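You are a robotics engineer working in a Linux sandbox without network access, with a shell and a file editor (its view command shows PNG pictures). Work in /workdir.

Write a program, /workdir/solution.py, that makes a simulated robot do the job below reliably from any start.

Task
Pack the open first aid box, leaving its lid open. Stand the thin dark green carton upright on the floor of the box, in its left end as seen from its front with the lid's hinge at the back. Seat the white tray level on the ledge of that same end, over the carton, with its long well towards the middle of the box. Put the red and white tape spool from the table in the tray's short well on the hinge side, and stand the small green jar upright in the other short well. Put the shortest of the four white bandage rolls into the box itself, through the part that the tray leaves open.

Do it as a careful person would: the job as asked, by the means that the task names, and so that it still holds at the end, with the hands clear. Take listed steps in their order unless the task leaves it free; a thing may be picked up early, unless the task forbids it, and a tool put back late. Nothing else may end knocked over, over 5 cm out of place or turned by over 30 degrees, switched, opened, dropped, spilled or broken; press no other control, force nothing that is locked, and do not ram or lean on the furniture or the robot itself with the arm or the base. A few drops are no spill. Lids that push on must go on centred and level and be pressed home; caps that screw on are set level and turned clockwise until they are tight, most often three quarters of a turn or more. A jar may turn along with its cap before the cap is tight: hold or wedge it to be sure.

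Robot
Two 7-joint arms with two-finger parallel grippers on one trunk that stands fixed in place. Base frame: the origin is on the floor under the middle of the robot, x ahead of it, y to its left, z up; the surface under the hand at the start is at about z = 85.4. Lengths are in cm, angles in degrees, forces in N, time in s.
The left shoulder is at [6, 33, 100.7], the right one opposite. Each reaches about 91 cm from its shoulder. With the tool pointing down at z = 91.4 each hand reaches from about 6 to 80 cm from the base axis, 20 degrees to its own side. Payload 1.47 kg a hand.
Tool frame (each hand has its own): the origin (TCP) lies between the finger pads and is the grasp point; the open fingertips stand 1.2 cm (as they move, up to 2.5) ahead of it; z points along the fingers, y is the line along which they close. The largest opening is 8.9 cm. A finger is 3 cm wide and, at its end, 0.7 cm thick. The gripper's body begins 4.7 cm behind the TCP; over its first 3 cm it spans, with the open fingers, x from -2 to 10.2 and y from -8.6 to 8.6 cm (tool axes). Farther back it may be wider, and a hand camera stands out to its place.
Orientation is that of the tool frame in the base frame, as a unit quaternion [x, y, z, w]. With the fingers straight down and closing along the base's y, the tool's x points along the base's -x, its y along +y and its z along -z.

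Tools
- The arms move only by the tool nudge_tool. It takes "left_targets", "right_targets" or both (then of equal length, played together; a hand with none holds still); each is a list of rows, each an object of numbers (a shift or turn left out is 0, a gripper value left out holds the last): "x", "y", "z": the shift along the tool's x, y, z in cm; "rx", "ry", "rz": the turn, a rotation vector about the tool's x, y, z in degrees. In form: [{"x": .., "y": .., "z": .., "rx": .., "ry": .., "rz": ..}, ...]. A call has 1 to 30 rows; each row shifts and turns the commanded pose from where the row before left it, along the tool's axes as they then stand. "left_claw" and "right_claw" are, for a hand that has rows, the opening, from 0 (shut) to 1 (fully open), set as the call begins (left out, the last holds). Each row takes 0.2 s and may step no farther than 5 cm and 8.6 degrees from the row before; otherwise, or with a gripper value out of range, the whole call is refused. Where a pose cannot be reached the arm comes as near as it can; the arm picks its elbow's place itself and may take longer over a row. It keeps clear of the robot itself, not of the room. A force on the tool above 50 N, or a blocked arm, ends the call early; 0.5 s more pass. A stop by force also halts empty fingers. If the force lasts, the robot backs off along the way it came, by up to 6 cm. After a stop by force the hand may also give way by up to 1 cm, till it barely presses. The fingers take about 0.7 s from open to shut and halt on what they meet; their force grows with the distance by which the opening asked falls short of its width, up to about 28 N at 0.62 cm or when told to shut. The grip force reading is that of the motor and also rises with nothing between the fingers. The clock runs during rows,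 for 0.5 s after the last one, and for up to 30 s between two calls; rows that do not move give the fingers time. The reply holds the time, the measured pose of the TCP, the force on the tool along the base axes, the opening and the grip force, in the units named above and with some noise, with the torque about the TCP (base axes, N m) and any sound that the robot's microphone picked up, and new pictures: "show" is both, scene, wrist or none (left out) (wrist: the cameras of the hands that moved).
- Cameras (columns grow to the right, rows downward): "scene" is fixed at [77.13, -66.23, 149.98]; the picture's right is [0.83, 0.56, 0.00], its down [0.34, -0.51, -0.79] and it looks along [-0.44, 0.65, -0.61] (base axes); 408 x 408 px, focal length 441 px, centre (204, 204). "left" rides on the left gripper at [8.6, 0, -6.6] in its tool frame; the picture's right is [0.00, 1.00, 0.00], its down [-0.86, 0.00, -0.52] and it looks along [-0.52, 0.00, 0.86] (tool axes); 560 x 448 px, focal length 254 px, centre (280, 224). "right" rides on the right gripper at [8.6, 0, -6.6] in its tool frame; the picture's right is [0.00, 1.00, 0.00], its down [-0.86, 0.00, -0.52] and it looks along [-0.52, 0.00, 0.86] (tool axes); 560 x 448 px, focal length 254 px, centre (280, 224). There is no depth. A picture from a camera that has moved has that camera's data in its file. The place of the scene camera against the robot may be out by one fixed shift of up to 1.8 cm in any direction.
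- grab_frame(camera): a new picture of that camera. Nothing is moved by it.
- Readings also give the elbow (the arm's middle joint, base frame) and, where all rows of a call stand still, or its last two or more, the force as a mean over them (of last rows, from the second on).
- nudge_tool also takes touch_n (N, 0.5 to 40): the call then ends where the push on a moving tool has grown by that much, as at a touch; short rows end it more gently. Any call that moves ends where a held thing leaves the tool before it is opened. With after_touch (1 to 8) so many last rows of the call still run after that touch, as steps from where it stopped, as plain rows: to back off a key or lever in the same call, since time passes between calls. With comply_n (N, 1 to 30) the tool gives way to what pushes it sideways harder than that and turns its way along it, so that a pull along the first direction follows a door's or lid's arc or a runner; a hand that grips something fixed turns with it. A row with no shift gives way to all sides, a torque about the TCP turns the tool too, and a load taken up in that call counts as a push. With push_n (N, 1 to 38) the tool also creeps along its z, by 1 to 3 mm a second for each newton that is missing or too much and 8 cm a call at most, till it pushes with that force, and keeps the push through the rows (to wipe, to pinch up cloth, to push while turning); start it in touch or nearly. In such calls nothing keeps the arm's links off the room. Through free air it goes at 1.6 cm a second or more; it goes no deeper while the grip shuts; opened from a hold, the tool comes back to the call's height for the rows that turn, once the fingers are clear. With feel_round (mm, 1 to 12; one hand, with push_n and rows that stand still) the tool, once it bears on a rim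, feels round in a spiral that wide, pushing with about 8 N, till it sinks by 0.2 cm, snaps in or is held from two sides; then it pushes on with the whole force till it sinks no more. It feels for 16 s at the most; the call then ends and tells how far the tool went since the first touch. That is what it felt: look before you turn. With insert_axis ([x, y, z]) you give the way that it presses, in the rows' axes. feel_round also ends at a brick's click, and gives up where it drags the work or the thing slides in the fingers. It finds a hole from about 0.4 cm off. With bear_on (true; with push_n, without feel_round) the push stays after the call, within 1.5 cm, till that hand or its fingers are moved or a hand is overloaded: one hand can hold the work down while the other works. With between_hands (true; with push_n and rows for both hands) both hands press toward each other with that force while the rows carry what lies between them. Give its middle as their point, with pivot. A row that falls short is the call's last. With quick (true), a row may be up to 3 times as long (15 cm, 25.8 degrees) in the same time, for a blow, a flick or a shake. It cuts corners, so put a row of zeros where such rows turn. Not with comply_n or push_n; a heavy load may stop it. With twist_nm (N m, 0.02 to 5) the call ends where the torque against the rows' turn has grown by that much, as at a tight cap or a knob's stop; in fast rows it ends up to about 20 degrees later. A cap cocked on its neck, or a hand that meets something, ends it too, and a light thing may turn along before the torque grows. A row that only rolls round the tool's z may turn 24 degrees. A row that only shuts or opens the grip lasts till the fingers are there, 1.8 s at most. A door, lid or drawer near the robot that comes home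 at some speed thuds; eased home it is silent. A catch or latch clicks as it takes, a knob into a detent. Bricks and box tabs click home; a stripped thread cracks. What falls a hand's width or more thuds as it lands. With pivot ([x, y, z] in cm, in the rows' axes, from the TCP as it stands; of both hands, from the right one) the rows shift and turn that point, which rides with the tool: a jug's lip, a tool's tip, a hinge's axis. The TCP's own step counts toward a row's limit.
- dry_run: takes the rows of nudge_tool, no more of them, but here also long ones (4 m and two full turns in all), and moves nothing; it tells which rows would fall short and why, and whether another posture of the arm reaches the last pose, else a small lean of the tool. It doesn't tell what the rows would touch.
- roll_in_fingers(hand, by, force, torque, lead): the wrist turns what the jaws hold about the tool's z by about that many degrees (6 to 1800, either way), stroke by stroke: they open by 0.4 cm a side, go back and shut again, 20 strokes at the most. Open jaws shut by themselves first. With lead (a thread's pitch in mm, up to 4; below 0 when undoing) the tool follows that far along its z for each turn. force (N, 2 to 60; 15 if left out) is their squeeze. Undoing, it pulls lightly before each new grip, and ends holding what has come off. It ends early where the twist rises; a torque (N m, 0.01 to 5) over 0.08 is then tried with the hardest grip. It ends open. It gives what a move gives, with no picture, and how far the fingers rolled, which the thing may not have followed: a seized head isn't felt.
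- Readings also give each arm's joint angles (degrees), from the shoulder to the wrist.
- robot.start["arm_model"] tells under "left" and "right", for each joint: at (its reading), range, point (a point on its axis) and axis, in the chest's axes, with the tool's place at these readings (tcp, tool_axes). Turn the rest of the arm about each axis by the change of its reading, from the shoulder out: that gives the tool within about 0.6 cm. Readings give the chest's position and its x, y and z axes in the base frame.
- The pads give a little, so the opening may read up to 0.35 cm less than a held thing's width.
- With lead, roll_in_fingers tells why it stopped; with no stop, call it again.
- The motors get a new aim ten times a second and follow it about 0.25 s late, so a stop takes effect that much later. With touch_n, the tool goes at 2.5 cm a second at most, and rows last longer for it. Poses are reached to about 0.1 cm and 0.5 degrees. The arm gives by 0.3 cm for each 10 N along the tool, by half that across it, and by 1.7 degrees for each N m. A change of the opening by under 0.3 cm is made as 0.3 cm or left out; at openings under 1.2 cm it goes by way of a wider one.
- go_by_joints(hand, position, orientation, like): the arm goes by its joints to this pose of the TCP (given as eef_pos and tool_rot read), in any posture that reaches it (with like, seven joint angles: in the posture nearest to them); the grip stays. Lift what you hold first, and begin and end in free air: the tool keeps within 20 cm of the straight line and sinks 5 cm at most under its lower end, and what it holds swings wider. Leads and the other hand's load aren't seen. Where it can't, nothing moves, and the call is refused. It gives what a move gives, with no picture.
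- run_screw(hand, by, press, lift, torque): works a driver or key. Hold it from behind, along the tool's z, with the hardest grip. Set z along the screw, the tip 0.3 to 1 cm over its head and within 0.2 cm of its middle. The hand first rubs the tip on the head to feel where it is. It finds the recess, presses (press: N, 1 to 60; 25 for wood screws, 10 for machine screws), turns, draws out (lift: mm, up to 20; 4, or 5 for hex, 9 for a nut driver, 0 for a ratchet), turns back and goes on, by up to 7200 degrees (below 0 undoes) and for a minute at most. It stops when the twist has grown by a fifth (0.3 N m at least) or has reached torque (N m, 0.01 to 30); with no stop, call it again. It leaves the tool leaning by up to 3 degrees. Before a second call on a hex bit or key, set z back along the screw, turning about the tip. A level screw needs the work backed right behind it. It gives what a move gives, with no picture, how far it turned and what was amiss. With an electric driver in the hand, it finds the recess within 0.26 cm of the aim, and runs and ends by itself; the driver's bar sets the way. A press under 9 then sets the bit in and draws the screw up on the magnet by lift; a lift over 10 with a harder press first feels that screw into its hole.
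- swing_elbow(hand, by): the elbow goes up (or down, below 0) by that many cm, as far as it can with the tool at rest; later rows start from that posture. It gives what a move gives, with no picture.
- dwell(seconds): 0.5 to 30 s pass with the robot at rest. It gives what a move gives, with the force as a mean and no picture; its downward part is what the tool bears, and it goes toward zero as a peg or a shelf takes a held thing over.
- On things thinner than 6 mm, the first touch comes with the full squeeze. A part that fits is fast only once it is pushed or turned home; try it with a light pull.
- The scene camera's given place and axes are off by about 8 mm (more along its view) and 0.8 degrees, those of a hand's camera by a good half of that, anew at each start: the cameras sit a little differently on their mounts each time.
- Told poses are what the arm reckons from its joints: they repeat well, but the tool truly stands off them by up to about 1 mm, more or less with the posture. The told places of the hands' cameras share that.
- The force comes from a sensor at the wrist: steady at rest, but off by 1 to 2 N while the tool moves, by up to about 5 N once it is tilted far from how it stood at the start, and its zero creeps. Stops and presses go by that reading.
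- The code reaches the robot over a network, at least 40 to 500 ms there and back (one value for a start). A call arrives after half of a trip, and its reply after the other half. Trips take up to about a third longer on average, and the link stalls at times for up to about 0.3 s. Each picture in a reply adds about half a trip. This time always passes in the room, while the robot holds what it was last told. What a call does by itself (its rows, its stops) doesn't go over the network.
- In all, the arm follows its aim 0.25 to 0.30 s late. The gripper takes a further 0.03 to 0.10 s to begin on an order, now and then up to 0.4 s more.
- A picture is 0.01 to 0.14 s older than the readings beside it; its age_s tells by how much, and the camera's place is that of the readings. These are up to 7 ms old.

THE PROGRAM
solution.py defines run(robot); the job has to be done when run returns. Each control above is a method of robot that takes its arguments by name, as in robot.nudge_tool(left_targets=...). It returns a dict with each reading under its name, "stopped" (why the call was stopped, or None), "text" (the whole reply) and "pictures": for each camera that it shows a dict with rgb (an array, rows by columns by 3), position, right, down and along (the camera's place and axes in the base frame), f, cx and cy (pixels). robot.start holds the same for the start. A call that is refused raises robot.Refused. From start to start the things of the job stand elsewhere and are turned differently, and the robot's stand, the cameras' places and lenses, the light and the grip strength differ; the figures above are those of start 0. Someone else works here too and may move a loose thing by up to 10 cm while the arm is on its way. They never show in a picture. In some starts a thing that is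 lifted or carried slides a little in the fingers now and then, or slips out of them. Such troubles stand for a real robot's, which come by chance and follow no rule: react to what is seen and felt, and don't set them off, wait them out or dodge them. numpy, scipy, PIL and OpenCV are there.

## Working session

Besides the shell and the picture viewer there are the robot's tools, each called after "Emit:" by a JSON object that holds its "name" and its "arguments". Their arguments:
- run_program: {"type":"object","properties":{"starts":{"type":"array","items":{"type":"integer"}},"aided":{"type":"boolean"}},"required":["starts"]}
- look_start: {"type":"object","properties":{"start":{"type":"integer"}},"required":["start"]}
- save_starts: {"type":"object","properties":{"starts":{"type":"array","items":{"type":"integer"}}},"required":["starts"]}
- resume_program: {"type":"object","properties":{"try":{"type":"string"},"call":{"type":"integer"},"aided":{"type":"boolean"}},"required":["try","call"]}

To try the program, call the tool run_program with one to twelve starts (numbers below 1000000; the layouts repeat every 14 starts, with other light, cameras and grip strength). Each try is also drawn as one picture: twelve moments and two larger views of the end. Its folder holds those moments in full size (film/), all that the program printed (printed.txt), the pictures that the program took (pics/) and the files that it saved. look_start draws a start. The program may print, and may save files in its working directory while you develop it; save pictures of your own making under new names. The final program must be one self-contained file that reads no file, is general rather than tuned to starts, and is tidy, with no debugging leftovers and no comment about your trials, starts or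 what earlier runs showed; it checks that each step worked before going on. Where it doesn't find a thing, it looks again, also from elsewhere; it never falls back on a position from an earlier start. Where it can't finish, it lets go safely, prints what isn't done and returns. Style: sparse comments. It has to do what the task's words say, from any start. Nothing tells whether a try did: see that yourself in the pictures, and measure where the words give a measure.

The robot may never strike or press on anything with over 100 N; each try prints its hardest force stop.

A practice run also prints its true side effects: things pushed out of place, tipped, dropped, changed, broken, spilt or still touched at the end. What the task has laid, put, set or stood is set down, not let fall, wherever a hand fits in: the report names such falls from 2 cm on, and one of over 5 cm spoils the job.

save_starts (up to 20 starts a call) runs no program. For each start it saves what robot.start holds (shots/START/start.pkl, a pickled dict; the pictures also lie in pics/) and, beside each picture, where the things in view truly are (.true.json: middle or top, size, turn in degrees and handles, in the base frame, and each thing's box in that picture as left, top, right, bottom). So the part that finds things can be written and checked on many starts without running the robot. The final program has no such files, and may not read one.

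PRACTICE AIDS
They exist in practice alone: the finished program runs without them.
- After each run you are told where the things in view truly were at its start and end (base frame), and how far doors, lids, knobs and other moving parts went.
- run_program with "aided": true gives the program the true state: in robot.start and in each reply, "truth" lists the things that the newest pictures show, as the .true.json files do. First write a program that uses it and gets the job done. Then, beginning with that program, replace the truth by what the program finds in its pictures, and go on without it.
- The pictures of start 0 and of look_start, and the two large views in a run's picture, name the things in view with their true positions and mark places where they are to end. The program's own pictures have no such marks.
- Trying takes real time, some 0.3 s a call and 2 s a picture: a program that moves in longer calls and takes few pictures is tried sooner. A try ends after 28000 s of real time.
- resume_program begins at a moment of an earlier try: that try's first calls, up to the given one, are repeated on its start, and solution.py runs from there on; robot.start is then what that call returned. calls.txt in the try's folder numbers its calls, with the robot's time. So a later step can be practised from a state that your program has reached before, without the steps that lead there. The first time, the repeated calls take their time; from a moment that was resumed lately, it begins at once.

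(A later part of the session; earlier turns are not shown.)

Emit:
{"name": "run_program", "arguments": {"starts": [0,1,2,4,8], "aided": true}}

```text
start 0: the program ran to its end; ended at 192 s after 101 calls; force stops 0; side effects: none; picture: runs/008_start0/film.png
truly, at the start (base frame, cm): dark green carton middle [35.9, 11.9, 88.5], turned -97.0 degrees; left end of the first aid box top [58.4, 1.8, 85.7], turned -93.0 degrees; white tray middle [33.2, -4.7, 87.0], turned 34.0 degrees; first aid box ledge top [58.4, 1.9, 94.7], turned -93.0 degrees; tape spool middle [48.6, -29.9, 86.8], turned -73.0 degrees; tray's back well top [29.9, -2.7, 85.7], turned 34.0 degrees; green balm jar middle [37.3, -21.5, 87.9], turned -93.0 degrees; tray's front well top [33.8, -8.6, 85.7], turned 34.0 degrees; short bandage roll middle [62.5, -29.8, 86.7]; first aid box middle [58.4, -4.4, 91.7], turned -93.0 degrees; balm jar lid middle [37.3, -21.5, 90.1], turned -93.0 degrees; red latch middle [74.3, -5.1, 113.6], turned to -20.0 degrees (shut 0.0, open 80.0); light blue carton middle [60.5, -6.7, 89.0], turned -92.0 degrees; first aid box lid middle [73.7, -5.1, 104.7], turned to 115.0 degrees (shut 0.0, open 115.0); red carrying handle middle [73.8, -5.1, 101.9], turned to 0.0 degrees (shut 0.0, open 90.0); white tape cover middle [48.6, -29.9, 86.8], turned -73.0 degrees
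truly, at the end (base frame, cm): dark green carton middle [58.6, 2.0, 88.8], turned -163.0 degrees; white tray middle [58.5, 1.6, 96.2], turned -93.0 degrees; first aid box ledge top [58.4, 1.9, 94.7], turned -93.0 degrees; tape spool middle [62.2, 3.0, 96.3], turned -78.0 degrees; tray's back well top [62.0, 3.1, 94.9], turned -93.0 degrees; green balm jar middle [55.2, 3.4, 97.4], turned -153.0 degrees; tray's front well top [55.0, 3.4, 94.9], turned -93.0 degrees; short bandage roll middle [57.6, -12.8, 87.0]; first aid box middle [58.5, -4.4, 91.7], turned -93.0 degrees; balm jar lid middle [55.2, 3.4, 99.6], turned -153.0 degrees; white tape cover middle [62.2, 3.0, 96.3], turned -78.0 degrees; red latch middle [74.3, -5.1, 113.6], turned to -20.0 degrees (shut 0.0, open 80.0); first aid box lid middle [73.7, -5.1, 104.7], turned to 115.0 degrees (shut 0.0, open 115.0); red carrying handle middle [73.8, -5.1, 101.9], turned to 0.1 degrees (shut 0.0, open 90.0); light blue carton middle [60.5, -6.7, 89.0], turned -92.0 degrees; bandage roll middle [57.6, -33.0, 86.6]
truly, parts that move: red latch turns from 0 (shut) to 80 (open) degrees: -20 at the start, -20 to -20 on the way, -20 at the end; first aid box lid turns from 0 (shut) to 115 (open) degrees: 115 at the start, 115 to 115 on the way, 115 at the end; red carrying handle turns from 0 (shut) to 90 (open) degrees: 0 at the start, 0 to 0.1 on the way, 0.1 at the end
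 1.52 11.4 [5.8, 22.2, 26.6, 76.1, -18.1, 89.4, 125.2]
180.3 roll low [([57.5, -13.2, 88.7], None, None)] inhand [0.4 0.2 3. ] 1.52 11.4 [5.0, 24.6, 24.2, 94.5, -19.3, 69.2, 128.6]
depth -0.3466993061622361 clear 0.6588813994444975 [  58.  -12.   91.  -10.    1. -115.]
187.0 roll after [([57.6, -12.8, 87.0], None, None)] inhand [-2.5  0.2 17.9] 2.92 0.1 [8.2, 21.9, 23.5, 76.0, -17.1, 89.4, 124.5]

start 1: the program ran to its end; ended at 199 s after 109 calls; force stops 0; side effects: none; picture: runs/008_start1/film.png
truly, at the start (base frame, cm): dark green carton middle [39.3, 18.2, 88.7], turned 1.0 degrees; left end of the first aid box top [60.4, 6.8, 85.9], turned -95.0 degrees; white tray middle [31.9, 6.7, 87.2], turned 94.0 degrees; first aid box ledge top [60.4, 6.9, 94.9], turned -95.0 degrees; tape spool middle [49.2, -24.5, 87.0], turned -75.0 degrees; tray's back well top [28.5, 4.9, 85.9], turned 94.0 degrees; green balm jar middle [38.4, -15.6, 88.1], turned -95.0 degrees; tray's front well top [35.5, 5.3, 85.9], turned 94.0 degrees; short bandage roll middle [63.2, -25.0, 86.9]; first aid box middle [60.2, 0.6, 91.9], turned -95.0 degrees; balm jar lid middle [38.4, -15.6, 90.3], turned -95.0 degrees; red latch middle [76.0, -0.8, 113.8], turned to -20.0 degrees (shut 0.0, open 80.0); light blue carton middle [62.1, -1.8, 89.2], turned -94.0 degrees
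truly, at the end (base frame, cm): dark green carton middle [60.6, 6.8, 89.0], turned 15.0 degrees; white tray middle [60.4, 6.7, 96.4], turned -95.0 degrees; first aid box ledge top [60.4, 6.9, 94.9], turned -95.0 degrees; tape spool middle [64.2, 8.0, 96.5], turned -95.0 degrees; tray's back well top [64.0, 8.0, 95.1], turned -95.0 degrees; green balm jar middle [57.1, 8.6, 97.6], turned -170.0 degrees; tray's front well top [57.1, 8.6, 95.1], turned -95.0 degrees; short bandage roll middle [58.8, -7.8, 87.2]; first aid box middle [60.2, 0.6, 91.9], turned -95.0 degrees; balm jar lid middle [57.1, 8.6, 99.8], turned -170.0 degrees; white tape cover middle [64.2, 8.0, 96.5], turned -95.0 degrees; red latch middle [76.0, -0.8, 113.8], turned to -20.0 degrees (shut 0.0, open 80.0); first aid box lid middle [75.4, -0.7, 104.9], turned to 115.0 degrees (shut 0.0, open 115.0); red carrying handle middle [75.5, -0.8, 102.1], turned to 0.1 degrees (shut 0.0, open 90.0); light blue carton middle [62.1, -1.8, 89.2], turned -94.0 degrees; bandage roll middle [58.2, -27.9, 86.9]
truly, parts that move: red latch turns from 0 (shut) to 80 (open) degrees: -20 at the start, -20 to -20 on the way, -20 at the end; first aid box lid turns from 0 (shut) to 115 (open) degrees: 115 at the start, 115 to 115 on the way, 115 at the end; red carrying handle turns from 0 (shut) to 90 (open) degrees: 0 at the start, 0 to 0.1 on the way, 0.1 at the end
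 1.56 9.8 [11.8, 35.5, 31.6, 57.1, -25.1, 99.0, 132.4]
187.2 roll low [([59.0, -7.8, 88.7], None, None)] inhand [0.2 0.1 3.1] 1.56 10.0 [4.9, 34.3, 33.0, 82.4, -26.3, 75.9, 137.1]
depth -0.31669930616222075 clear 0.6260918517930406 [  59.   -7.   91.  -10.    1. -121.]
193.8 roll after [([58.8, -7.8, 87.2], None, None)] inhand [-2.4  0.4 17.7] 2.88 0.0 [11.4, 34.0, 30.9, 59.2, -24.0, 97.5, 132.1]

start 2: the program ran to its end; ended at 178 s after 100 calls; force stops 0; side effects: none; picture: runs/008_start2/film.png
truly, at the start (base frame, cm): dark green carton middle [44.6, 21.8, 88.5], turned 4.0 degrees; left end of the first aid box top [62.4, 9.3, 85.7], turned -94.0 degrees; white tray middle [33.5, 4.3, 87.0], turned -3.0 degrees; first aid box ledge top [62.4, 9.4, 94.6], turned -94.0 degrees; tape spool middle [51.8, -22.2, 86.8], turned -74.0 degrees; tray's back well top [32.1, 7.9, 85.7], turned -3.0 degrees; green balm jar middle [40.8, -13.5, 87.9], turned -94.0 degrees; tray's front well top [31.7, 0.9, 85.7], turned -3.0 degrees; short bandage roll middle [65.8, -22.4, 86.7]; first aid box middle [62.3, 3.1, 91.7], turned -94.0 degrees; balm jar lid middle [40.8, -13.5, 90.1], turned -94.0 degrees
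truly, at the end (base frame, cm): dark green carton middle [62.5, 9.5, 88.8], turned 16.0 degrees; white tray middle [62.4, 9.2, 96.2], turned -94.0 degrees; first aid box ledge top [62.4, 9.4, 94.6], turned -94.0 degrees; tape spool middle [66.1, 10.5, 96.3], turned -94.0 degrees; tray's back well top [66.0, 10.5, 94.9], turned -94.0 degrees; green balm jar middle [59.1, 11.0, 97.4], turned -169.0 degrees; tray's front well top [59.0, 11.0, 94.9], turned -94.0 degrees; short bandage roll middle [61.5, -5.3, 87.0]; first aid box middle [62.3, 3.1, 91.7], turned -94.0 degrees; balm jar lid middle [59.1, 11.0, 99.6], turned -169.0 degrees; white tape cover middle [66.1, 10.5, 96.3], turned -94.0 degrees; red latch middle [78.1, 2.0, 113.6], turned to -20.0 degrees (shut 0.0, open 80.0); first aid box lid middle [77.5, 2.1, 104.7], turned to 115.0 degrees (shut 0.0, open 115.0); red carrying handle middle [77.6, 2.0, 101.9], turned to 0.1 degrees (shut 0.0, open 90.0); light blue carton middle [64.3, 0.7, 89.0], turned -93.0 degrees; bandage roll middle [60.7, -25.4, 86.6]
truly, parts that move: red latch turns from 0 (shut) to 80 (open) degrees: -20 at the start, -20 to -20 on the way, -20 at the end; first aid box lid turns from 0 (shut) to 115 (open) degrees: 115 at the start, 115 to 115 on the way, 115 at the end; red carrying handle turns from 0 (shut) to 90 (open) degrees: 0 at the start, 0 to 0.1 on the way, 0.1 at the end
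7 10.2 [24.3, 38.8, 13.6, 48.9, -17.9, 97.0, 112.7]
166.8 roll low [([61.6, -5.6, 88.8], None, None)] inhand [0.4 0.1 2.9] 1.67 10.2 [20.0, 36.3, 15.1, 75.6, -19.2, 73.5, 117.7]
depth -0.46669930616224065 clear 0.026031254483055655 [  62.   -5.   91.  -10.   -2. -106.]
173.2 roll after [([61.5, -5.3, 87.0], None, None)] inhand [-2.4  0.2 17.8] 2.89 0.1 [23.9, 38.8, 13.7, 49.0, -17.5, 96.9, 112.4]

start 4: the program ran to its end; ended at 209 s after 117 calls; force stops 0; side effects: none; picture: runs/008_start4/film.png
truly, at the start (base frame, cm): dark green carton middle [34.1, 20.1, 88.4], turned -83.0 degrees; left end of the first aid box top [54.1, 12.6, 85.6], turned -83.0 degrees; white tray middle [28.1, 5.9, 86.8], turned 44.0 degrees; first aid box ledge top [54.1, 12.7, 94.5], turned -83.0 degrees; tape spool middle [49.4, -20.3, 86.6], turned -63.0 degrees; tray's back well top [24.5, 7.3, 85.6], turned 44.0 degrees; green balm jar middle [37.0, -13.8, 87.8], turned -83.0 degrees; tray's front well top [29.4, 2.2, 85.6], turned 44.0 degrees; short bandage roll middle [63.2, -18.0, 86.6]; first aid box middle [55.1, 6.5, 91.6], turned -83.0 degrees; balm jar lid middle [37.0, -13.8, 90.0], turned -83.0 degrees; red latch middle [70.8, 8.3, 113.5], turned to -20.0 degrees (shut 0.0, open 80.0); white tape cover middle [49.4, -20.3, 86.7], turned -63.0 degrees; first aid box lid middle [70.2, 8.2, 104.5], turned to 115.0 degrees (shut 0.0, open 115.0); red carrying handle middle [70.4, 8.2, 101.8], turned to 0.0 degrees (shut 0.0, open 90.0); light blue carton middle [57.5, 4.5, 88.9], turned -82.0 degrees
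truly, at the end (base frame, cm): dark green carton middle [54.1, 12.7, 88.7], turned -173.0 degrees; white tray middle [54.0, 12.7, 96.0], turned -83.0 degrees; first aid box ledge top [54.1, 12.7, 94.5], turned -83.0 degrees; tape spool middle [57.4, 14.7, 96.1], turned -69.0 degrees; tray's back well top [57.3, 14.7, 94.8], turned -83.0 degrees; green balm jar middle [50.5, 13.8, 97.3], turned -68.0 degrees; tray's front well top [50.4, 13.9, 94.8], turned -83.0 degrees; short bandage roll middle [55.7, -2.0, 86.9]; first aid box middle [55.1, 6.5, 91.6], turned -83.0 degrees; balm jar lid middle [50.5, 13.8, 99.5], turned -68.0 degrees; white tape cover middle [57.4, 14.7, 96.2], turned -69.0 degrees; red latch middle [70.8, 8.3, 113.5], turned to -20.0 degrees (shut 0.0, open 80.0); first aid box lid middle [70.2, 8.2, 104.5], turned to 115.0 degrees (shut 0.0, open 115.0); red carrying handle middle [70.4, 8.2, 101.8], turned to 0.1 degrees (shut 0.0, open 90.0); light blue carton middle [57.5, 4.5, 88.9], turned -82.0 degrees; bandage roll middle [58.8, -22.0, 86.5]
truly, parts that move: red latch turns from 0 (shut) to 80 (open) degrees: -20 at the start, -20 to -20 on the way, -20 at the end; first aid box lid turns from 0 (shut) to 115 (open) degrees: 115 at the start, 115 to 115 on the way, 115 at the end; red carrying handle turns from 0 (shut) to 90 (open) degrees: 0 at the start, 0 to 0.1 on the way, 0.1 at the end
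] 1.52 11.0 [12.6, 33.3, 38.7, 63.4, -27.8, 95.6, 129.3]
197.5 roll low [([55.7, -2.2, 88.6], None, None)] inhand [0.4 0.1 3. ] 1.52 11.0 [8.2, 35.0, 37.7, 83.6, -29.7, 75.9, 134.2]
depth -0.356699306162227 clear 0.5732066915793294 [  56.   -1.   91.  -10.   -1. -116.]
204.2 roll after [([55.7, -2.0, 86.9], None, None)] inhand [-2.5  0.1 17.8] 2.93 0.1 [14.1, 32.9, 36.1, 63.1, -26.5, 95.7, 128.5]

start 8: the program ran to its end; ended at 200 s after 100 calls; force stops 0; side effects: none; picture: runs/008_start8/film.png
truly, at the start (base frame, cm): dark green carton middle [38.6, 21.0, 87.2], turned -98.0 degrees; left end of the first aid box top [57.9, 12.5, 84.4], turned -83.0 degrees; white tray middle [36.5, 7.8, 85.6], turned -16.0 degrees; first aid box ledge top [57.9, 12.6, 93.3], turned -83.0 degrees; tape spool middle [53.5, -20.4, 85.4], turned -63.0 degrees; tray's back well top [35.9, 11.6, 84.4], turned -16.0 degrees; green balm jar middle [41.0, -13.9, 86.6], turned -83.0 degrees; tray's front well top [34.0, 4.9, 84.4], turned -16.0 degrees; short bandage roll middle [67.2, -18.0, 85.3]; first aid box middle [59.0, 6.4, 90.3], turned -83.0 degrees; balm jar lid middle [41.0, -13.9, 88.8], turned -83.0 degrees; red latch middle [74.7, 8.3, 112.2], turned to -20.0 degrees (shut 0.0, open 80.0); white tape cover middle [53.5, -20.4, 85.4], turned -63.0 degrees; first aid box lid middle [74.1, 8.2, 103.3], turned to 115.0 degrees (shut 0.0, open 115.0); light blue carton middle [61.4, 4.4, 87.7], turned -82.0 degrees; red carrying handle middle [74.2, 8.2, 100.5], turned to 0.0 degrees (shut 0.0, open 90.0)
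truly, at the end (base frame, cm): dark green carton middle [57.9, 12.7, 87.5], turned -153.0 degrees; white tray middle [57.9, 12.5, 94.8], turned -83.0 degrees; first aid box ledge top [57.9, 12.6, 93.3], turned -83.0 degrees; tape spool middle [61.1, 14.6, 94.9], turned -68.0 degrees; tray's back well top [61.2, 14.5, 93.6], turned -83.0 degrees; green balm jar middle [54.2, 13.7, 96.1], turned -98.0 degrees; tray's front well top [54.3, 13.7, 93.6], turned -83.0 degrees; short bandage roll middle [59.6, -2.1, 85.6]; first aid box middle [59.0, 6.4, 90.3], turned -83.0 degrees; balm jar lid middle [54.2, 13.7, 98.3], turned -98.0 degrees; white tape cover middle [61.1, 14.6, 94.9], turned -68.0 degrees; first aid box lid middle [74.1, 8.2, 103.3], turned to 115.0 degrees (shut 0.0, open 115.0); red carrying handle middle [74.2, 8.2, 100.5], turned to 0.2 degrees (shut 0.0, open 90.0); light blue carton middle [61.4, 4.4, 87.7], turned -82.0 degrees; bandage roll middle [62.8, -22.0, 85.3]; gauze packet middle [62.5, -31.2, 84.6]
truly, parts that move: red latch turns from 0 (shut) to 80 (open) degrees: -20 at the start, -20 to -20 on the way, -20 at the end; first aid box lid turns from 0 (shut) to 115 (open) degrees: 115 at the start, 115 to 115 on the way, 115 at the end; red carrying handle turns from 0 (shut) to 90 (open) degrees: 0 at the start, 0 to 0.2 on the way, 0.2 at the end
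 1.52 11.3 [18.3, 42.3, 33.8, 49.2, -30.5, 99.5, 125.2]
187.3 roll low [([59.6, -2.0, 87.4], None, None)] inhand [0.2 0.1 2.9] 1.52 10.9 [11.2, 41.9, 34.6, 73.9, -31.6, 77.6, 131.5]
depth -0.356699306162227 clear 0.5732066915793311 [  60.   -1.   89.  -10.   -1. -114.]
194.7 roll after [([59.6, -2.1, 85.6], None, None)] inhand [-2.4  0.1 17.9] 2.93 0.1 [18.2, 42.4, 34.1, 49.0, -30.7, 99.6, 125.6]
```

```bash
cd /workdir; for s in 0 1 2 4 8; do echo == $s; grep -e TROUBLE -e touch -e TOPP -e short -e tight -e hover -e low runs/008_start$s/printed.txt | sed 's/\[[^[]*\]$//; s/\[(.*)\]//' | cut -c1-110 | paste - - ; done
```

```text
== 0
62.1 carton hover  inhand [-0.  -0.   2.8] 2.16 24.6 	68.7 carton low  inhand [-0.  -0.   2.8] 2.16 24.4 
93.8 tray hover  inhand [0.2 0.  1.7] 0.28 24.4 	96.7 tray low  inhand [ 0.3 -0.1  1.7] 0.28 25.4 
125.1 spool hover  inhand [ 0.1 -0.   2. ] 4.08 27.6 	127.7 spool low  inhand [ 0.2 -0.   2. ] 4.08 27.3 
149.3 jar hover  inhand [0.4 0.  0.7] 4.28 23.0 	152.1 jar low  inhand [ 0.4 -0.   0.8] 4.28 23.4 
174.0 roll hover  inhand [0.5 0.1 3.1] 1.52 11.4 	180.3 roll low  inhand [0.4 0.2 3. ] 1.52 11.4 
== 1
61.0 carton hover  inhand [ 0.1 -0.   2.6] 2.16 22.0 	67.3 carton low  inhand [ 0.1 -0.1  2.6] 2.16 21.2 
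TROUBLE tray it slipped out of the fingers 88.4 [40.28, 6.56, 105.16] [33.01, -40.0, 113.59] stopped in row 15	105.5 tray hover  inhand [-0.2  0.1  1.9] 0.28 25.7 
108.3 tray low  inhand [-0.1  0.   1.8] 0.28 25.6 	132.8 spool hover  inhand [ 0.3 -0.   2.2] 4.2 28.0 
135.6 spool low  inhand [ 0.2 -0.   2.2] 4.2 27.5 	157.3 jar hover  inhand [ 0.3 -0.   1.3] 4.12 27.5 
159.9 jar low  inhand [0.2 0.  1.3] 4.12 27.9 	180.9 roll hover  inhand [0.1 0.2 3. ] 1.56 9.8 
187.2 roll low  inhand [0.2 0.1 3.1] 1.56 10.0 	
== 2
59.9 carton hover  inhand [-0.   0.   2.7] 2.19 12.2 	66.2 carton low  inhand [-0.1  0.   2.8] 2.16 13.3 
88.0 tray hover  inhand [0.1 0.1 1.9] 0.27 19.1 	90.7 tray low  inhand [0.1 0.  2. ] 0.27 19.2 
114.0 spool hover  inhand [ 0.1 -0.   2.2] 4.21 21.8 	116.7 spool low  inhand [0.1 0.1 2.2] 4.21 21.0 
137.7 jar hover  inhand [0.6 0.  1.3] 4.13 21.7 	140.2 jar low  inhand [0.6 0.  1.3] 4.13 21.9 
160.6 roll hover  inhand [0.3 0.2 2.8] 1.67 10.2 	166.8 roll low  inhand [0.4 0.1 2.9] 1.67 10.2 
== 4
TROUBLE carton it slipped out of the fingers 52.3 [39.96, 17.81, 106.31] [32.98, -39.99, 113.32] stopped in ro	67.2 carton hover  inhand [-0.2 -0.   3.1] 2.17 21.2 
73.6 carton low  inhand [-0.1 -0.   3. ] 2.17 21.3 	TROUBLE tray it slipped out of the fingers 93.4 [28.13, 5.91, 101.09] [32.99, -39.99, 113.32] stopped in row 5
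114.1 tray hover  inhand [-0.1 -0.   1.6] 0.29 25.2 	117.0 tray low  inhand [-0.1 -0.   1.5] 0.29 25.2 
140.3 spool hover  inhand [0.2 0.1 2.1] 4.08 27.6 	142.9 spool low  inhand [0.2 0.  2.2] 4.08 28.1 
163.9 jar hover  inhand [0.3 0.  1.3] 4.12 27.5 	166.6 jar low  inhand [0.3 0.1 1.4] 4.12 27.0 
191.3 roll hover  inhand [0.3 0.1 3. ] 1.52 11.0 	197.5 roll low  inhand [0.4 0.1 3. ] 1.52 11.0 
== 8
66.8 carton hover  inhand [ 0.1 -0.   3.7] 2.17 21.9 	73.6 carton low  inhand [-0.  -0.   3.7] 2.17 21.2 
95.7 tray hover  inhand [-0.   0.1  1.6] 0.27 24.5 	99.7 tray low  inhand [-0.   0.   1.5] 0.27 25.1 
127.2 spool hover  inhand [ 0.1 -0.1  2. ] 4.07 27.5 	130.2 spool low  inhand [ 0.1 -0.1  2. ] 4.07 26.8 
153.5 jar hover  inhand [ 0.3 -0.   1.2] 4.1 27.3 	156.7 jar low  inhand [ 0.3 -0.   1.3] 4.1 27.9 
180.5 roll hover  inhand [0.3 0.1 2.9] 1.52 11.3 	187.3 roll low  inhand [0.2 0.1 2.9] 1.52 10.9 
```

Emit:
{"name": "run_program", "arguments": {"starts": [17,19,6,21,9,10,11,26,13], "aided": true}}

```text
start 17: the program ran to its end; ended at 251 s after 107 calls; force stops 0; side effects: none; picture: runs/009_start17/film.png
truly, at the start (base frame, cm): dark green carton middle [37.5, 9.2, 88.8], turned -62.0 degrees; left end of the first aid box top [57.5, -0.6, 86.0], turned -95.0 degrees; white tray middle [31.1, -7.6, 87.3], turned 36.0 degrees; first aid box ledge top [57.5, -0.5, 95.0], turned -95.0 degrees; tape spool middle [46.2, -31.8, 87.1], turned -75.0 degrees; tray's back well top [27.7, -5.7, 86.0], turned 36.0 degrees; green balm jar middle [35.3, -22.8, 88.2], turned -95.0 degrees; tray's front well top [31.8, -11.4, 86.0], turned 36.0 degrees; short bandage roll middle [60.1, -32.3, 87.0]; first aid box middle [57.2, -6.8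, 92.0], turned -95.0 degrees; balm jar lid middle [35.3, -22.8, 90.4], turned -95.0 degrees; red latch middle [73.0, -8.2, 113.9], turned to -20.0 degrees (shut 0.0, open 80.0); white tape cover middle [46.2, -31.8, 87.1], turned -75.0 degrees; first aid box lid middle [72.4, -8.2, 105.0], turned to 115.0 degrees (shut 0.0, open 115.0); light blue carton middle [59.1, -9.2, 89.3], turned -94.0 degrees; red carrying handle middle [72.5, -8.2, 102.2], turned to 0.0 degrees (shut 0.0, open 90.0)
truly, at the end (base frame, cm): dark green carton middle [57.4, -0.5, 89.1], turned 175.0 degrees; left end of the first aid box top [57.5, -0.6, 86.0], turned -95.0 degrees; white tray middle [57.5, -0.6, 96.5], turned -95.0 degrees; first aid box ledge top [57.5, -0.5, 95.0], turned -95.0 degrees; tape spool middle [61.2, 0.7, 96.6], turned -81.0 degrees; tray's back well top [61.2, 0.7, 95.2], turned -95.0 degrees; green balm jar middle [54.2, 1.3, 97.7], turned 175.0 degrees; tray's front well top [54.2, 1.4, 95.2], turned -95.0 degrees; short bandage roll middle [56.1, -15.2, 87.3]; first aid box middle [57.2, -6.8, 92.0], turned -95.0 degrees; balm jar lid middle [54.2, 1.3, 99.9], turned 175.0 degrees; white tape cover middle [61.2, 0.7, 96.6], turned -81.0 degrees; first aid box lid middle [72.4, -8.2, 105.0], turned to 115.0 degrees (shut 0.0, open 115.0); red carrying handle middle [72.5, -8.2, 102.2], turned to 0.2 degrees (shut 0.0, open 90.0); light blue carton middle [59.1, -9.2, 89.3], turned -94.0 degrees; bandage roll middle [55.0, -35.3, 87.0]
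truly, parts that move: red latch turns from 0 (shut) to 80 (open) degrees: -20 at the start, -20 to -20 on the way, -20 at the end; first aid box lid turns from 0 (shut) to 115 (open) degrees: 115 at the start, 115 to 115 on the way, 115 at the end; red carrying handle turns from 0 (shut) to 90 (open) degrees: 0 at the start, 0 to 0.2 on the way, 0.2 at the end
8] 1.6 10.8 [1.1, 17.4, 28.4, 82.4, -16.5, 88.1, 125.2]
236.0 roll low [([56.0, -15.4, 89.1], None, None)] inhand [0.5 0.2 2.8] 1.6 10.7 [1.3, 20.5, 25.9, 100.1, -18.8, 67.9, 129.3]
depth -0.3666993061622321 clear 0.626091851793042 [  56.  -14.   91.  -10.    1. -115.]
244.2 roll after [([56.1, -15.2, 87.3], None, None)] inhand [-2.3  0.  17.8] 2.88 0.1 [3.1, 16.8, 25.5, 82.7, -15.1, 87.6, 124.3]

start 19: the program ran to its end; ended at 194 s after 100 calls; force stops 0; side effects: none; picture: runs/009_start19/film.png
truly, at the start (base frame, cm): dark green carton middle [42.0, 10.7, 88.2], turned 13.0 degrees; left end of the first aid box top [62.5, 1.3, 85.4], turned -93.0 degrees; white tray middle [34.0, -7.9, 86.7], turned -43.0 degrees; first aid box ledge top [62.5, 1.4, 94.4], turned -93.0 degrees; tape spool middle [52.3, -30.3, 86.5], turned -73.0 degrees; tray's back well top [35.3, -4.2, 85.4], turned -43.0 degrees; green balm jar middle [41.1, -21.7, 87.6], turned -93.0 degrees; tray's front well top [30.5, -9.3, 85.4], turned -43.0 degrees; short bandage roll middle [66.2, -30.3, 86.4]; first aid box middle [62.4, -4.9, 91.4], turned -93.0 degrees; balm jar lid middle [41.1, -21.7, 89.8], turned -93.0 degrees; red latch middle [78.2, -5.8, 113.3], turned to -20.0 degrees (shut 0.0, open 80.0); light blue carton middle [64.4, -7.3, 88.7], turned -92.0 degrees; white tape cover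 middle [52.3, -30.3, 86.5], turned -73.0 degrees; first aid box lid middle [77.6, -5.8, 104.4], turned to 115.0 degrees (shut 0.0, open 115.0)
truly, at the end (base frame, cm): dark green carton middle [62.4, 1.4, 88.5], turned -3.0 degrees; white tray middle [62.5, 1.3, 95.9], turned -93.0 degrees; first aid box ledge top [62.5, 1.4, 94.4], turned -93.0 degrees; tape spool middle [66.0, 2.8, 96.0], turned -78.0 degrees; tray's back well top [66.0, 2.7, 94.6], turned -93.0 degrees; green balm jar middle [59.2, 3.1, 97.1], turned -108.0 degrees; tray's front well top [59.1, 3.1, 94.6], turned -93.0 degrees; short bandage roll middle [61.5, -13.3, 86.7]; first aid box middle [62.4, -4.9, 91.4], turned -93.0 degrees; balm jar lid middle [59.2, 3.1, 99.3], turned -108.0 degrees; white tape cover middle [66.0, 2.8, 96.0], turned -78.0 degrees; first aid box lid middle [77.6, -5.8, 104.4], turned to 115.0 degrees (shut 0.0, open 115.0); red carrying handle middle [77.8, -5.8, 101.6], turned to 0.2 degrees (shut 0.0, open 90.0); light blue carton middle [64.4, -7.3, 88.7], turned -92.0 degrees; bandage roll middle [61.2, -33.5, 86.4]; gauze packet middle [59.3, -42.5, 85.6]
truly, parts that move: red latch turns from 0 (shut) to 80 (open) degrees: -20 at the start, -20 to -20 on the way, -20 at the end; first aid box lid turns from 0 (shut) to 115 (open) degrees: 115 at the start, 115 to 115 on the way, 115 at the end; red carrying handle turns from 0 (shut) to 90 (open) degrees: 0 at the start, 0 to 0.2 on the way, 0.2 at the end
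. ] 1.51 11.0 [6.1, 31.1, 27.8, 64.2, -22.0, 93.2, 123.9]
181.3 roll low [([61.5, -13.4, 88.4], None, None)] inhand [0.3 0.1 2.9] 1.51 10.9 [3.1, 33.0, 27.3, 83.7, -24.1, 73.5, 128.6]
depth -0.376699306162223 clear 0.55903428864371 [  62.  -13.   90.  -10.    1. -113.]
188.4 roll after [([61.5, -13.3, 86.7], None, None)] inhand [-2.4  0.1 17.8] 2.93 0.1 [7.5, 31.0, 26.1, 63.8, -21.4, 93.3, 123.6]

start 6: the program ran to its end; ended at 187 s after 100 calls; force stops 0; side effects: none; picture: runs/009_start6/film.png
truly, at the start (base frame, cm): dark green carton middle [37.7, 18.4, 88.1], turned 1.0 degrees; left end of the first aid box top [59.9, 8.0, 85.3], turned -90.0 degrees; white tray middle [38.1, 5.0, 86.6], turned 177.0 degrees; first aid box ledge top [59.9, 8.1, 94.2], turned -90.0 degrees; tape spool middle [51.5, -24.2, 86.4], turned -70.0 degrees; tray's back well top [39.5, 1.4, 85.3], turned 177.0 degrees; green balm jar middle [39.9, -16.2, 87.5], turned -90.0 degrees; tray's front well top [39.9, 8.4, 85.3], turned 177.0 degrees; short bandage roll middle [65.4, -23.4, 86.3]; first aid box middle [60.2, 1.8, 91.3], turned -90.0 degrees; balm jar lid middle [39.9, -16.2, 89.7], turned -90.0 degrees; white tape cover middle [51.5, -24.2, 86.4], turned -70.0 degrees; red latch middle [76.1, 1.8, 113.2], turned to -20.0 degrees (shut 0.0, open 80.0); first aid box lid middle [75.5, 1.8, 104.3], turned to 115.0 degrees (shut 0.0, open 115.0); light blue carton middle [62.4, -0.5, 88.6], turned -89.0 degrees; red carrying handle middle [75.6, 1.8, 101.5], turned to 0.0 degrees (shut 0.0, open 90.0)
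truly, at the end (base frame, cm): dark green carton middle [59.9, 8.2, 88.4], turned 20.0 degrees; white tray middle [59.9, 7.9, 95.8], turned -90.0 degrees; first aid box ledge top [59.9, 8.1, 94.2], turned -90.0 degrees; tape spool middle [63.5, 9.4, 95.9], turned -75.0 degrees; tray's back well top [63.4, 9.5, 94.5], turned -90.0 degrees; green balm jar middle [56.5, 9.5, 97.0], turned -150.0 degrees; tray's front well top [56.4, 9.5, 94.5], turned -90.0 degrees; short bandage roll middle [59.7, -6.6, 86.6]; first aid box middle [60.2, 1.8, 91.3], turned -90.0 degrees; balm jar lid middle [56.5, 9.5, 99.2], turned -150.0 degrees; white tape cover middle [63.5, 9.4, 95.9], turned -75.0 degrees; first aid box lid middle [75.5, 1.8, 104.3], turned to 115.0 degrees (shut 0.0, open 115.0); red carrying handle middle [75.6, 1.8, 101.5], turned to 0.1 degrees (shut 0.0, open 90.0); light blue carton middle [62.4, -0.5, 88.6], turned -89.0 degrees; bandage roll middle [60.6, -26.8, 86.2]; gauze packet middle [59.2, -35.9, 85.5]
truly, parts that move: red latch turns from 0 (shut) to 80 (open) degrees: -20 at the start, -20 to -20 on the way, -20 at the end; first aid box lid turns from 0 (shut) to 115 (open) degrees: 115 at the start, 115 to 115 on the way, 115 at the end; red carrying handle turns from 0 (shut) to 90 (open) degrees: 0 at the start, 0 to 0.1 on the way, 0.1 at the end
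 1.56 9.7 [19.3, 34.4, 19.2, 57.3, -18.8, 95.6, 125.1]
175.4 roll low [([59.8, -6.9, 88.3], None, None)] inhand [0.4 0.1 3. ] 1.56 10.4 [15.2, 34.2, 20.2, 80.0, -20.4, 74.1, 129.6]
depth -0.4266993061622344 clear 0.5497385522847821 [  60.   -6.   90.  -10.    0. -117.]
182.2 roll after [([59.7, -6.6, 86.6], None, None)] inhand [-2.5  0.2 17.7] 2.89 0.0 [19.2, 33.8, 19.0, 58.3, -18.6, 95.0, 124.6]

start 21: the program ran to its end; ended at 264 s after 121 calls; force stops 0; side effects: none; picture: runs/009_start21/film.png
truly, at the start (base frame, cm): dark green carton middle [38.2, 13.3, 87.4], turned -96.0 degrees; white tray middle [30.5, 2.4, 85.9], turned -82.0 degrees; first aid box ledge top [56.1, 1.6, 93.6], turned -96.0 degrees; tape spool middle [44.4, -29.5, 85.7], turned -76.0 degrees; tray's back well top [33.8, 4.5, 84.6], turned -82.0 degrees; green balm jar middle [33.7, -20.4, 86.8], turned -96.0 degrees; tray's front well top [26.8, 3.5, 84.6], turned -82.0 degrees; short bandage roll middle [58.3, -30.2, 85.6]; first aid box middle [55.8, -4.7, 90.6], turned -96.0 degrees; balm jar lid middle [33.7, -20.4, 89.0], turned -96.0 degrees; white tape cover middle [44.4, -29.5, 85.7], turned -76.0 degrees; red latch middle [71.5, -6.3, 112.5], turned to -20.0 degrees (shut 0.0, open 80.0); light blue carton middle [57.7, -7.1, 87.9], turned -95.0 degrees; bandage roll middle [53.5, -33.0, 85.5]; first aid box lid middle [70.9, -6.3, 103.6], turned to 115.0 degrees (shut 0.0, open 115.0); red carrying handle middle [71.0, -6.3, 100.8], turned to 0.0 degrees (shut 0.0, open 90.0)
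truly, at the end (base frame, cm): dark green carton middle [56.1, 1.6, 87.7], turned 174.0 degrees; white tray middle [56.1, 1.4, 95.1], turned -96.0 degrees; first aid box ledge top [56.1, 1.6, 93.6], turned -96.0 degrees; tape spool middle [59.9, 2.7, 95.2], turned -51.0 degrees; tray's back well top [59.8, 2.6, 93.8], turned -96.0 degrees; green balm jar middle [52.9, 3.3, 96.3], turned -51.0 degrees; tray's front well top [52.8, 3.4, 93.8], turned -96.0 degrees; short bandage roll middle [54.5, -13.0, 85.9]; first aid box middle [55.8, -4.7, 90.6], turned -96.0 degrees; balm jar lid middle [52.9, 3.3, 98.5], turned -51.0 degrees; white tape cover middle [59.9, 2.7, 95.2], turned -51.0 degrees; first aid box lid middle [70.9, -6.3, 103.6], turned to 115.0 degrees (shut 0.0, open 115.0); light blue carton middle [57.7, -7.1, 87.9], turned -95.0 degrees; bandage roll middle [53.2, -33.5, 85.5]; gauze packet middle [50.8, -42.0, 84.8]; bandage roll middle [67.9, -40.0, 85.7]
truly, parts that move: red latch turns from 0 (shut) to 80 (open) degrees: -20 at the start, -20 to -20 on the way, -20 at the end; first aid box lid turns from 0 (shut) to 115 (open) degrees: 115 at the start, 115 to 115 on the way, 115 at the end; red carrying handle turns from 0 (shut) to 90 (open) degrees: 0 at the start, 0 to 0.2 on the way, 0.2 at the end
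11.7 [-97.6, -37.3, 100.0, 85.1, 27.0, 89.7, 99.4]
249.6 roll low [([54.5, -13.3, 87.7], None, None)] inhand [0.4 0.1 2.9] 1.52 11.5 [-96.1, -43.8, 105.8, 101.1, 34.4, 72.1, 96.7]
depth -0.4566993061622213 clear 0.6624072037211787 [  55.  -12.   90.  -10.    1. -119.]
257.6 roll after [([54.5, -13.0, 85.9], None, None)] inhand [-2.5  0.2 17.8] 2.93 0.0 [-96.6, -37.5, 99.1, 85.7, 27.1, 89.2, 99.5]

start 9: the program ran to its end; ended at 185 s after 100 calls; force stops 0; side effects: none; picture: runs/009_start9/film.png
truly, at the start (base frame, cm): dark green carton middle [36.1, 19.5, 88.0], turned 30.0 degrees; left end of the first aid box top [56.7, 6.0, 85.2], turned -95.0 degrees; white tray middle [27.5, 6.0, 86.5], turned 146.0 degrees; first aid box ledge top [56.7, 6.1, 94.1], turned -95.0 degrees; tape spool middle [45.4, -25.2, 86.3], turned -75.0 degrees; tray's back well top [26.9, 2.2, 85.2], turned 146.0 degrees; green balm jar middle [34.6, -16.2, 87.4], turned -95.0 degrees; tray's front well top [30.8, 8.0, 85.2], turned 146.0 degrees; short bandage roll middle [59.4, -25.7, 86.2]; first aid box middle [56.5, -0.2, 91.2], turned -95.0 degrees; balm jar lid middle [34.6, -16.2, 89.6], turned -95.0 degrees; white tape cover middle [45.4, -25.2, 86.3], turned -75.0 degrees; red latch middle [72.2, -1.6, 113.1], turned to -20.0 degrees (shut 0.0, open 80.0)
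truly, at the end (base frame, cm): white tray middle [56.7, 6.0, 95.7], turned -95.0 degrees; first aid box ledge top [56.7, 6.1, 94.1], turned -95.0 degrees; tape spool middle [60.4, 7.3, 95.8], turned -95.0 degrees; tray's back well top [60.4, 7.3, 94.4], turned -95.0 degrees; green balm jar middle [53.4, 8.0, 96.9], turned -170.0 degrees; tray's front well top [53.4, 8.0, 94.4], turned -95.0 degrees; short bandage roll middle [55.2, -8.5, 86.5]; first aid box middle [56.5, -0.2, 91.2], turned -95.0 degrees; balm jar lid middle [53.4, 8.0, 99.1], turned -170.0 degrees; white tape cover middle [60.4, 7.3, 95.8], turned -95.0 degrees; red latch middle [72.2, -1.6, 113.1], turned to -20.0 degrees (shut 0.0, open 80.0); first aid box lid middle [71.6, -1.5, 104.1], turned to 115.0 degrees (shut 0.0, open 115.0); red carrying handle middle [71.7, -1.6, 101.4], turned to 0.1 degrees (shut 0.0, open 90.0); light blue carton middle [58.4, -2.6, 88.5], turned -94.0 degrees; bandage roll middle [54.2, -28.9, 86.1]; gauze packet middle [52.0, -37.6, 85.4]
truly, parts that move: red latch turns from 0 (shut) to 80 (open) degrees: -20 at the start, -20 to -20 on the way, -20 at the end; first aid box lid turns from 0 (shut) to 115 (open) degrees: 115 at the start, 115 to 115 on the way, 115 at the end; red carrying handle turns from 0 (shut) to 90 (open) degrees: 0 at the start, 0 to 0.1 on the way, 0.1 at the end
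9] 1.65 10.0 [5.2, 24.2, 34.6, 75.9, -21.2, 91.1, 134.1]
172.6 roll low [([55.2, -8.5, 88.3], None, None)] inhand [0.3 0.2 2.9] 1.65 10.0 [2.6, 27.2, 33.9, 93.8, -23.7, 71.2, 138.5]
depth -0.4366993061622395 clear 0.6260918517930412 [  56.   -8.   90.  -10.    1. -122.]
179.5 roll after [([55.2, -8.5, 86.5], None, None)] inhand [-2.5  0.3 17.7] 2.91 0.1 [4.6, 24.9, 35.6, 75.0, -21.4, 91.7, 134.1]

start 10: the program ran to its end; ended at 193 s after 101 calls; force stops 0; side effects: none; picture: runs/009_start10/film.png
truly, at the start (base frame, cm): dark green carton middle [38.1, 14.2, 87.9], turned -103.0 degrees; left end of the first aid box top [59.2, 4.8, 85.1], turned -90.0 degrees; white tray middle [30.5, -4.5, 86.3], turned 10.0 degrees; first aid box ledge top [59.2, 4.9, 94.0], turned -90.0 degrees; tape spool middle [50.7, -27.4, 86.1], turned -70.0 degrees; tray's back well top [28.3, -1.3, 85.1], turned 10.0 degrees; green balm jar middle [39.1, -19.4, 87.3], turned -90.0 degrees; tray's front well top [29.5, -8.2, 85.1], turned 10.0 degrees; short bandage roll middle [64.7, -26.6, 86.1]; first aid box middle [59.5, -1.4, 91.1], turned -90.0 degrees; balm jar lid middle [39.1, -19.4, 89.5], turned -90.0 degrees; white tape cover middle [50.7, -27.4, 86.2], turned -70.0 degrees; red latch middle [75.3, -1.4, 113.0], turned to -20.0 degrees (shut 0.0, open 80.0); light blue carton middle [61.6, -3.7, 88.4], turned -89.0 degrees; bandage roll middle [60.2, -29.9, 86.0]; first aid box lid middle [74.7, -1.4, 104.0], turned to 115.0 degrees (shut 0.0, open 115.0)
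truly, at the end (base frame, cm): dark green carton middle [59.3, 4.8, 88.2], turned -160.0 degrees; white tray middle [59.2, 4.7, 95.5], turned -90.0 degrees; first aid box ledge top [59.2, 4.9, 94.0], turned -90.0 degrees; tape spool middle [62.9, 6.1, 95.6], turned -75.0 degrees; tray's back well top [62.7, 6.4, 94.3], turned -90.0 degrees; green balm jar middle [55.8, 6.3, 96.8], turned -105.0 degrees; tray's front well top [55.7, 6.3, 94.3], turned -90.0 degrees; short bandage roll middle [59.1, -9.8, 86.4]; first aid box middle [59.5, -1.4, 91.1], turned -90.0 degrees; balm jar lid middle [55.8, 6.3, 99.0], turned -105.0 degrees; white tape cover middle [62.9, 6.1, 95.7], turned -75.0 degrees; red latch middle [75.3, -1.4, 113.0], turned to -20.0 degrees (shut 0.0, open 80.0); first aid box lid middle [74.7, -1.4, 104.0], turned to 115.0 degrees (shut 0.0, open 115.0); red carrying handle middle [74.8, -1.5, 101.3], turned to 0.1 degrees (shut 0.0, open 90.0); light blue carton middle [61.6, -3.7, 88.4], turned -89.0 degrees; bandage roll middle [60.0, -29.0, 86.2]
truly, parts that move: red latch turns from 0 (shut) to 80 (open) degrees: -20 at the start, -20 to -20 on the way, -20 at the end; first aid box lid turns from 0 (shut) to 115 (open) degrees: 115 at the start, 115 to 115 on the way, 115 at the end; red carrying handle turns from 0 (shut) to 90 (open) degrees: 0 at the start, 0 to 0.1 on the way, 0.1 at the end
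3. ] 1.67 8.9 [3.7, 30.5, 37.0, 68.1, -25.9, 93.0, 127.8]
180.5 roll low [([59.1, -9.9, 88.2], None, None)] inhand [0.3 0.1 3. ] 1.67 9.1 [0.2, 32.9, 35.9, 86.7, -28.1, 73.4, 132.5]
depth -0.4466993061622304 clear 0.5514818414175724 [  59.   -9.   90.  -10.    0. -114.]
187.5 roll after [([59.1, -9.8, 86.4], None, None)] inhand [-2.4  0.1 17.8] 2.89 0.1 [3.9, 30.6, 36.7, 67.6, -25.5, 93.2, 127.6]

start 11: the program ran to its end; ended at 193 s after 100 calls; force stops 0; side effects: none; picture: runs/009_start11/film.png
truly, at the start (base frame, cm): dark green carton middle [34.1, 19.6, 87.7], turned -127.0 degrees; left end of the first aid box top [57.0, 9.1, 84.9], turned -87.0 degrees; white tray middle [36.9, 6.2, 86.2], turned -157.0 degrees; first aid box ledge top [57.0, 9.2, 93.8], turned -87.0 degrees; tape spool middle [50.3, -23.5, 86.0], turned -67.0 degrees; tray's back well top [39.8, 3.6, 84.9], turned -157.0 degrees; green balm jar middle [38.3, -16.1, 87.1], turned -87.0 degrees; tray's front well top [37.0, 10.0, 84.9], turned -157.0 degrees; short bandage roll middle [64.2, -22.0, 85.9]; first aid box middle [57.7, 2.9, 90.9], turned -87.0 degrees; balm jar lid middle [38.3, -16.1, 89.3], turned -87.0 degrees; red latch middle [73.5, 3.7, 112.8], turned to -20.0 degrees (shut 0.0, open 80.0); white tape cover middle [50.3, -23.5, 86.0], turned -67.0 degrees; first aid box lid middle [72.9, 3.7, 103.9], turned to 115.0 degrees (shut 0.0, open 115.0)
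truly, at the end (base frame, cm): dark green carton middle [57.2, 9.1, 88.0], turned -157.0 degrees; white tray middle [57.1, 9.0, 95.4], turned -87.0 degrees; first aid box ledge top [57.0, 9.2, 93.8], turned -87.0 degrees; tape spool middle [60.6, 10.8, 95.5], turned -72.0 degrees; tray's back well top [60.5, 10.9, 94.1], turned -87.0 degrees; green balm jar middle [53.6, 10.5, 96.6], turned -117.0 degrees; tray's front well top [53.5, 10.5, 94.1], turned -87.0 degrees; short bandage roll middle [57.5, -5.5, 86.2]; first aid box middle [57.7, 2.9, 90.9], turned -87.0 degrees; balm jar lid middle [53.6, 10.5, 98.8], turned -117.0 degrees; white tape cover middle [60.6, 10.8, 95.5], turned -72.0 degrees; red latch middle [73.5, 3.7, 112.8], turned to -20.0 degrees (shut 0.0, open 80.0); first aid box lid middle [72.9, 3.7, 103.9], turned to 115.0 degrees (shut 0.0, open 115.0); red carrying handle middle [73.0, 3.7, 101.1], turned to 0.1 degrees (shut 0.0, open 90.0); light blue carton middle [59.9, 0.8, 88.2], turned -86.0 degrees; bandage roll middle [59.6, -25.6, 85.8]
truly, parts that move: red latch turns from 0 (shut) to 80 (open) degrees: -20 at the start, -20 to -20 on the way, -20 at the end; first aid box lid turns from 0 (shut) to 115 (open) degrees: 115 at the start, 115 to 115 on the way, 115 at the end; red carrying handle turns from 0 (shut) to 90 (open) degrees: 0 at the start, 0 to 0.1 on the way, 0.1 at the end
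 1.57 11.5 [12.9, 31.3, 30.3, 65.4, -23.2, 93.1, 127.2]
180.5 roll low [([57.7, -5.7, 88.1], None, None)] inhand [0.4 0.1 2.9] 1.57 11.5 [8.8, 33.2, 30.7, 84.8, -25.9, 73.4, 132.1]
depth -0.4366993061622253 clear 0.6393482897707768 [  58.   -5.   90.  -10.   -1. -116.]
187.8 roll after [([57.5, -5.5, 86.2], None, None)] inhand [-2.6  0.4 17.8] 2.85 0.0 [11.8, 31.2, 31.7, 65.6, -23.8, 93.1, 127.3]

start 26: the program ran to its end; ended at 199 s after 100 calls; force stops 0; side effects: none; picture: runs/009_start26/film.png
truly, at the start (base frame, cm): dark green carton middle [45.9, 11.4, 87.8], turned -96.0 degrees; left end of the first aid box top [63.8, -0.2, 85.0], turned -96.0 degrees; white tray middle [40.1, -9.0, 86.2], turned -171.0 degrees; first aid box ledge top [63.8, -0.1, 93.9], turned -96.0 degrees; tape spool middle [52.2, -31.4, 86.0], turned -76.0 degrees; tray's back well top [42.2, -12.2, 85.0], turned -171.0 degrees; green balm jar middle [41.5, -22.3, 87.2], turned -96.0 degrees; tray's front well top [41.2, -5.2, 85.0], turned -171.0 degrees; short bandage roll middle [66.2, -32.0, 85.9]; first aid box middle [63.5, -6.4, 91.0], turned -96.0 degrees; balm jar lid middle [41.5, -22.3, 89.4], turned -96.0 degrees; white tape cover middle [52.2, -31.4, 86.0], turned -76.0 degrees
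truly, at the end (base frame, cm): dark green carton middle [63.9, -0.3, 88.1], turned -146.0 degrees; white tray middle [63.8, -0.3, 95.4], turned -96.0 degrees; first aid box ledge top [63.8, -0.1, 93.9], turned -96.0 degrees; tape spool middle [67.6, 0.9, 95.5], turned -81.0 degrees; tray's back well top [67.4, 0.9, 94.2], turned -96.0 degrees; green balm jar middle [60.6, 1.6, 96.7], turned -126.0 degrees; tray's front well top [60.5, 1.7, 94.2], turned -96.0 degrees; short bandage roll middle [62.2, -14.8, 86.3]; first aid box middle [63.5, -6.4, 91.0], turned -96.0 degrees; balm jar lid middle [60.6, 1.6, 98.9], turned -126.0 degrees; white tape cover middle [67.6, 0.9, 95.5], turned -81.0 degrees; first aid box lid middle [78.7, -8.0, 103.9], turned to 115.0 degrees (shut 0.0, open 115.0); red carrying handle middle [78.8, -8.0, 101.2], turned to 0.1 degrees (shut 0.0, open 90.0); light blue carton middle [65.4, -8.9, 88.3], turned -95.0 degrees; bandage roll middle [61.1, -35.1, 85.9]; gauze packet middle [58.7, -43.8, 85.2]
truly, parts that move: first aid box lid turns from 0 (shut) to 115 (open) degrees: 115 at the start, 115 to 115 on the way, 115 at the end; red carrying handle turns from 0 (shut) to 90 (open) degrees: 0 at the start, 0 to 0.1 on the way, 0.1 at the end
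 1.51 11.7 [8.9, 31.8, 21.6, 62.3, -19.5, 93.7, 123.9]
186.6 roll low [([62.3, -15.0, 88.1], None, None)] inhand [0.5 0.1 2.9] 1.51 11.7 [7.1, 32.2, 19.6, 83.6, -20.0, 71.8, 127.7]
depth -0.39669930616223326 clear 0.562878300411847 [  62.  -14.   90.  -10.    1. -115.]
193.9 roll after [([62.2, -14.8, 86.3], None, None)] inhand [-2.3  0.1 17.8] 2.92 0.0 [8.9, 31.3, 21.1, 63.0, -18.9, 93.0, 123.6]

start 13: the program ran to its end; ended at 214 s after 101 calls; force stops 0; side effects: none; picture: runs/009_start13/film.png
truly, at the start (base frame, cm): dark green carton middle [38.4, 9.9, 87.6], turned 35.0 degrees; left end of the first aid box top [59.4, -0.9, 84.8], turned -95.0 degrees; white tray middle [39.5, -10.6, 86.0], turned 71.0 degrees; first aid box ledge top [59.4, -0.8, 93.7], turned -95.0 degrees; tape spool middle [48.0, -32.1, 85.8], turned -75.0 degrees; tray's back well top [35.7, -11.0, 84.8], turned 71.0 degrees; green balm jar middle [37.2, -23.1, 87.0], turned -95.0 degrees; tray's front well top [42.3, -13.2, 84.8], turned 71.0 degrees; short bandage roll middle [61.9, -32.7, 85.7]; first aid box middle [59.1, -7.1, 90.8], turned -95.0 degrees; balm jar lid middle [37.2, -23.1, 89.2], turned -95.0 degrees; white tape cover middle [48.0, -32.1, 85.8], turned -75.0 degrees; light blue carton middle [61.0, -9.6, 88.1], turned -94.0 degrees
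truly, at the end (base frame, cm): dark green carton middle [59.4, -0.8, 87.9], turned -5.0 degrees; white tray middle [59.3, -1.0, 95.2], turned -95.0 degrees; first aid box ledge top [59.4, -0.8, 93.7], turned -95.0 degrees; tape spool middle [63.0, 0.3, 95.3], turned -80.0 degrees; tray's back well top [63.0, 0.3, 94.0], turned -95.0 degrees; green balm jar middle [56.0, 0.9, 96.5], turned -170.0 degrees; tray's front well top [56.0, 0.9, 94.0], turned -95.0 degrees; short bandage roll middle [57.9, -15.5, 86.1]; first aid box middle [59.1, -7.1, 90.8], turned -95.0 degrees; balm jar lid middle [56.0, 0.9, 98.7], turned -170.0 degrees; white tape cover middle [63.0, 0.3, 95.3], turned -80.0 degrees; first aid box lid middle [74.2, -8.6, 103.7], turned to 115.0 degrees (shut 0.0, open 115.0); red carrying handle middle [74.4, -8.6, 101.0], turned to 0.1 degrees (shut 0.0, open 90.0); light blue carton middle [61.0, -9.6, 88.1], turned -94.0 degrees; bandage roll middle [56.8, -35.6, 85.7]; gauze packet middle [54.5, -44.6, 85.0]
truly, parts that move: first aid box lid turns from 0 (shut) to 115 (open) degrees: 115 at the start, 115 to 115 on the way, 115 at the end; red carrying handle turns from 0 (shut) to 90 (open) degrees: 0 at the start, 0 to 0.1 on the way, 0.1 at the end
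9] 1.71 9.0 [8.3, 19.5, 18.5, 80.2, -14.4, 86.4, 122.9]
200.6 roll low [([57.8, -15.7, 87.9], None, None)] inhand [0.4 0.2 2.9] 1.71 8.9 [8.4, 22.8, 16.6, 97.4, -16.3, 66.3, 126.6]
depth -0.40669930616222416 clear 0.5264380463989912 [  58.  -15.   90.  -10.    1. -114.]
208.2 roll after [([57.9, -15.5, 86.1], None, None)] inhand [-2.4  0.1 17.8] 2.9 0.1 [7.9, 20.0, 19.2, 79.5, -14.8, 87.0, 123.0]
```

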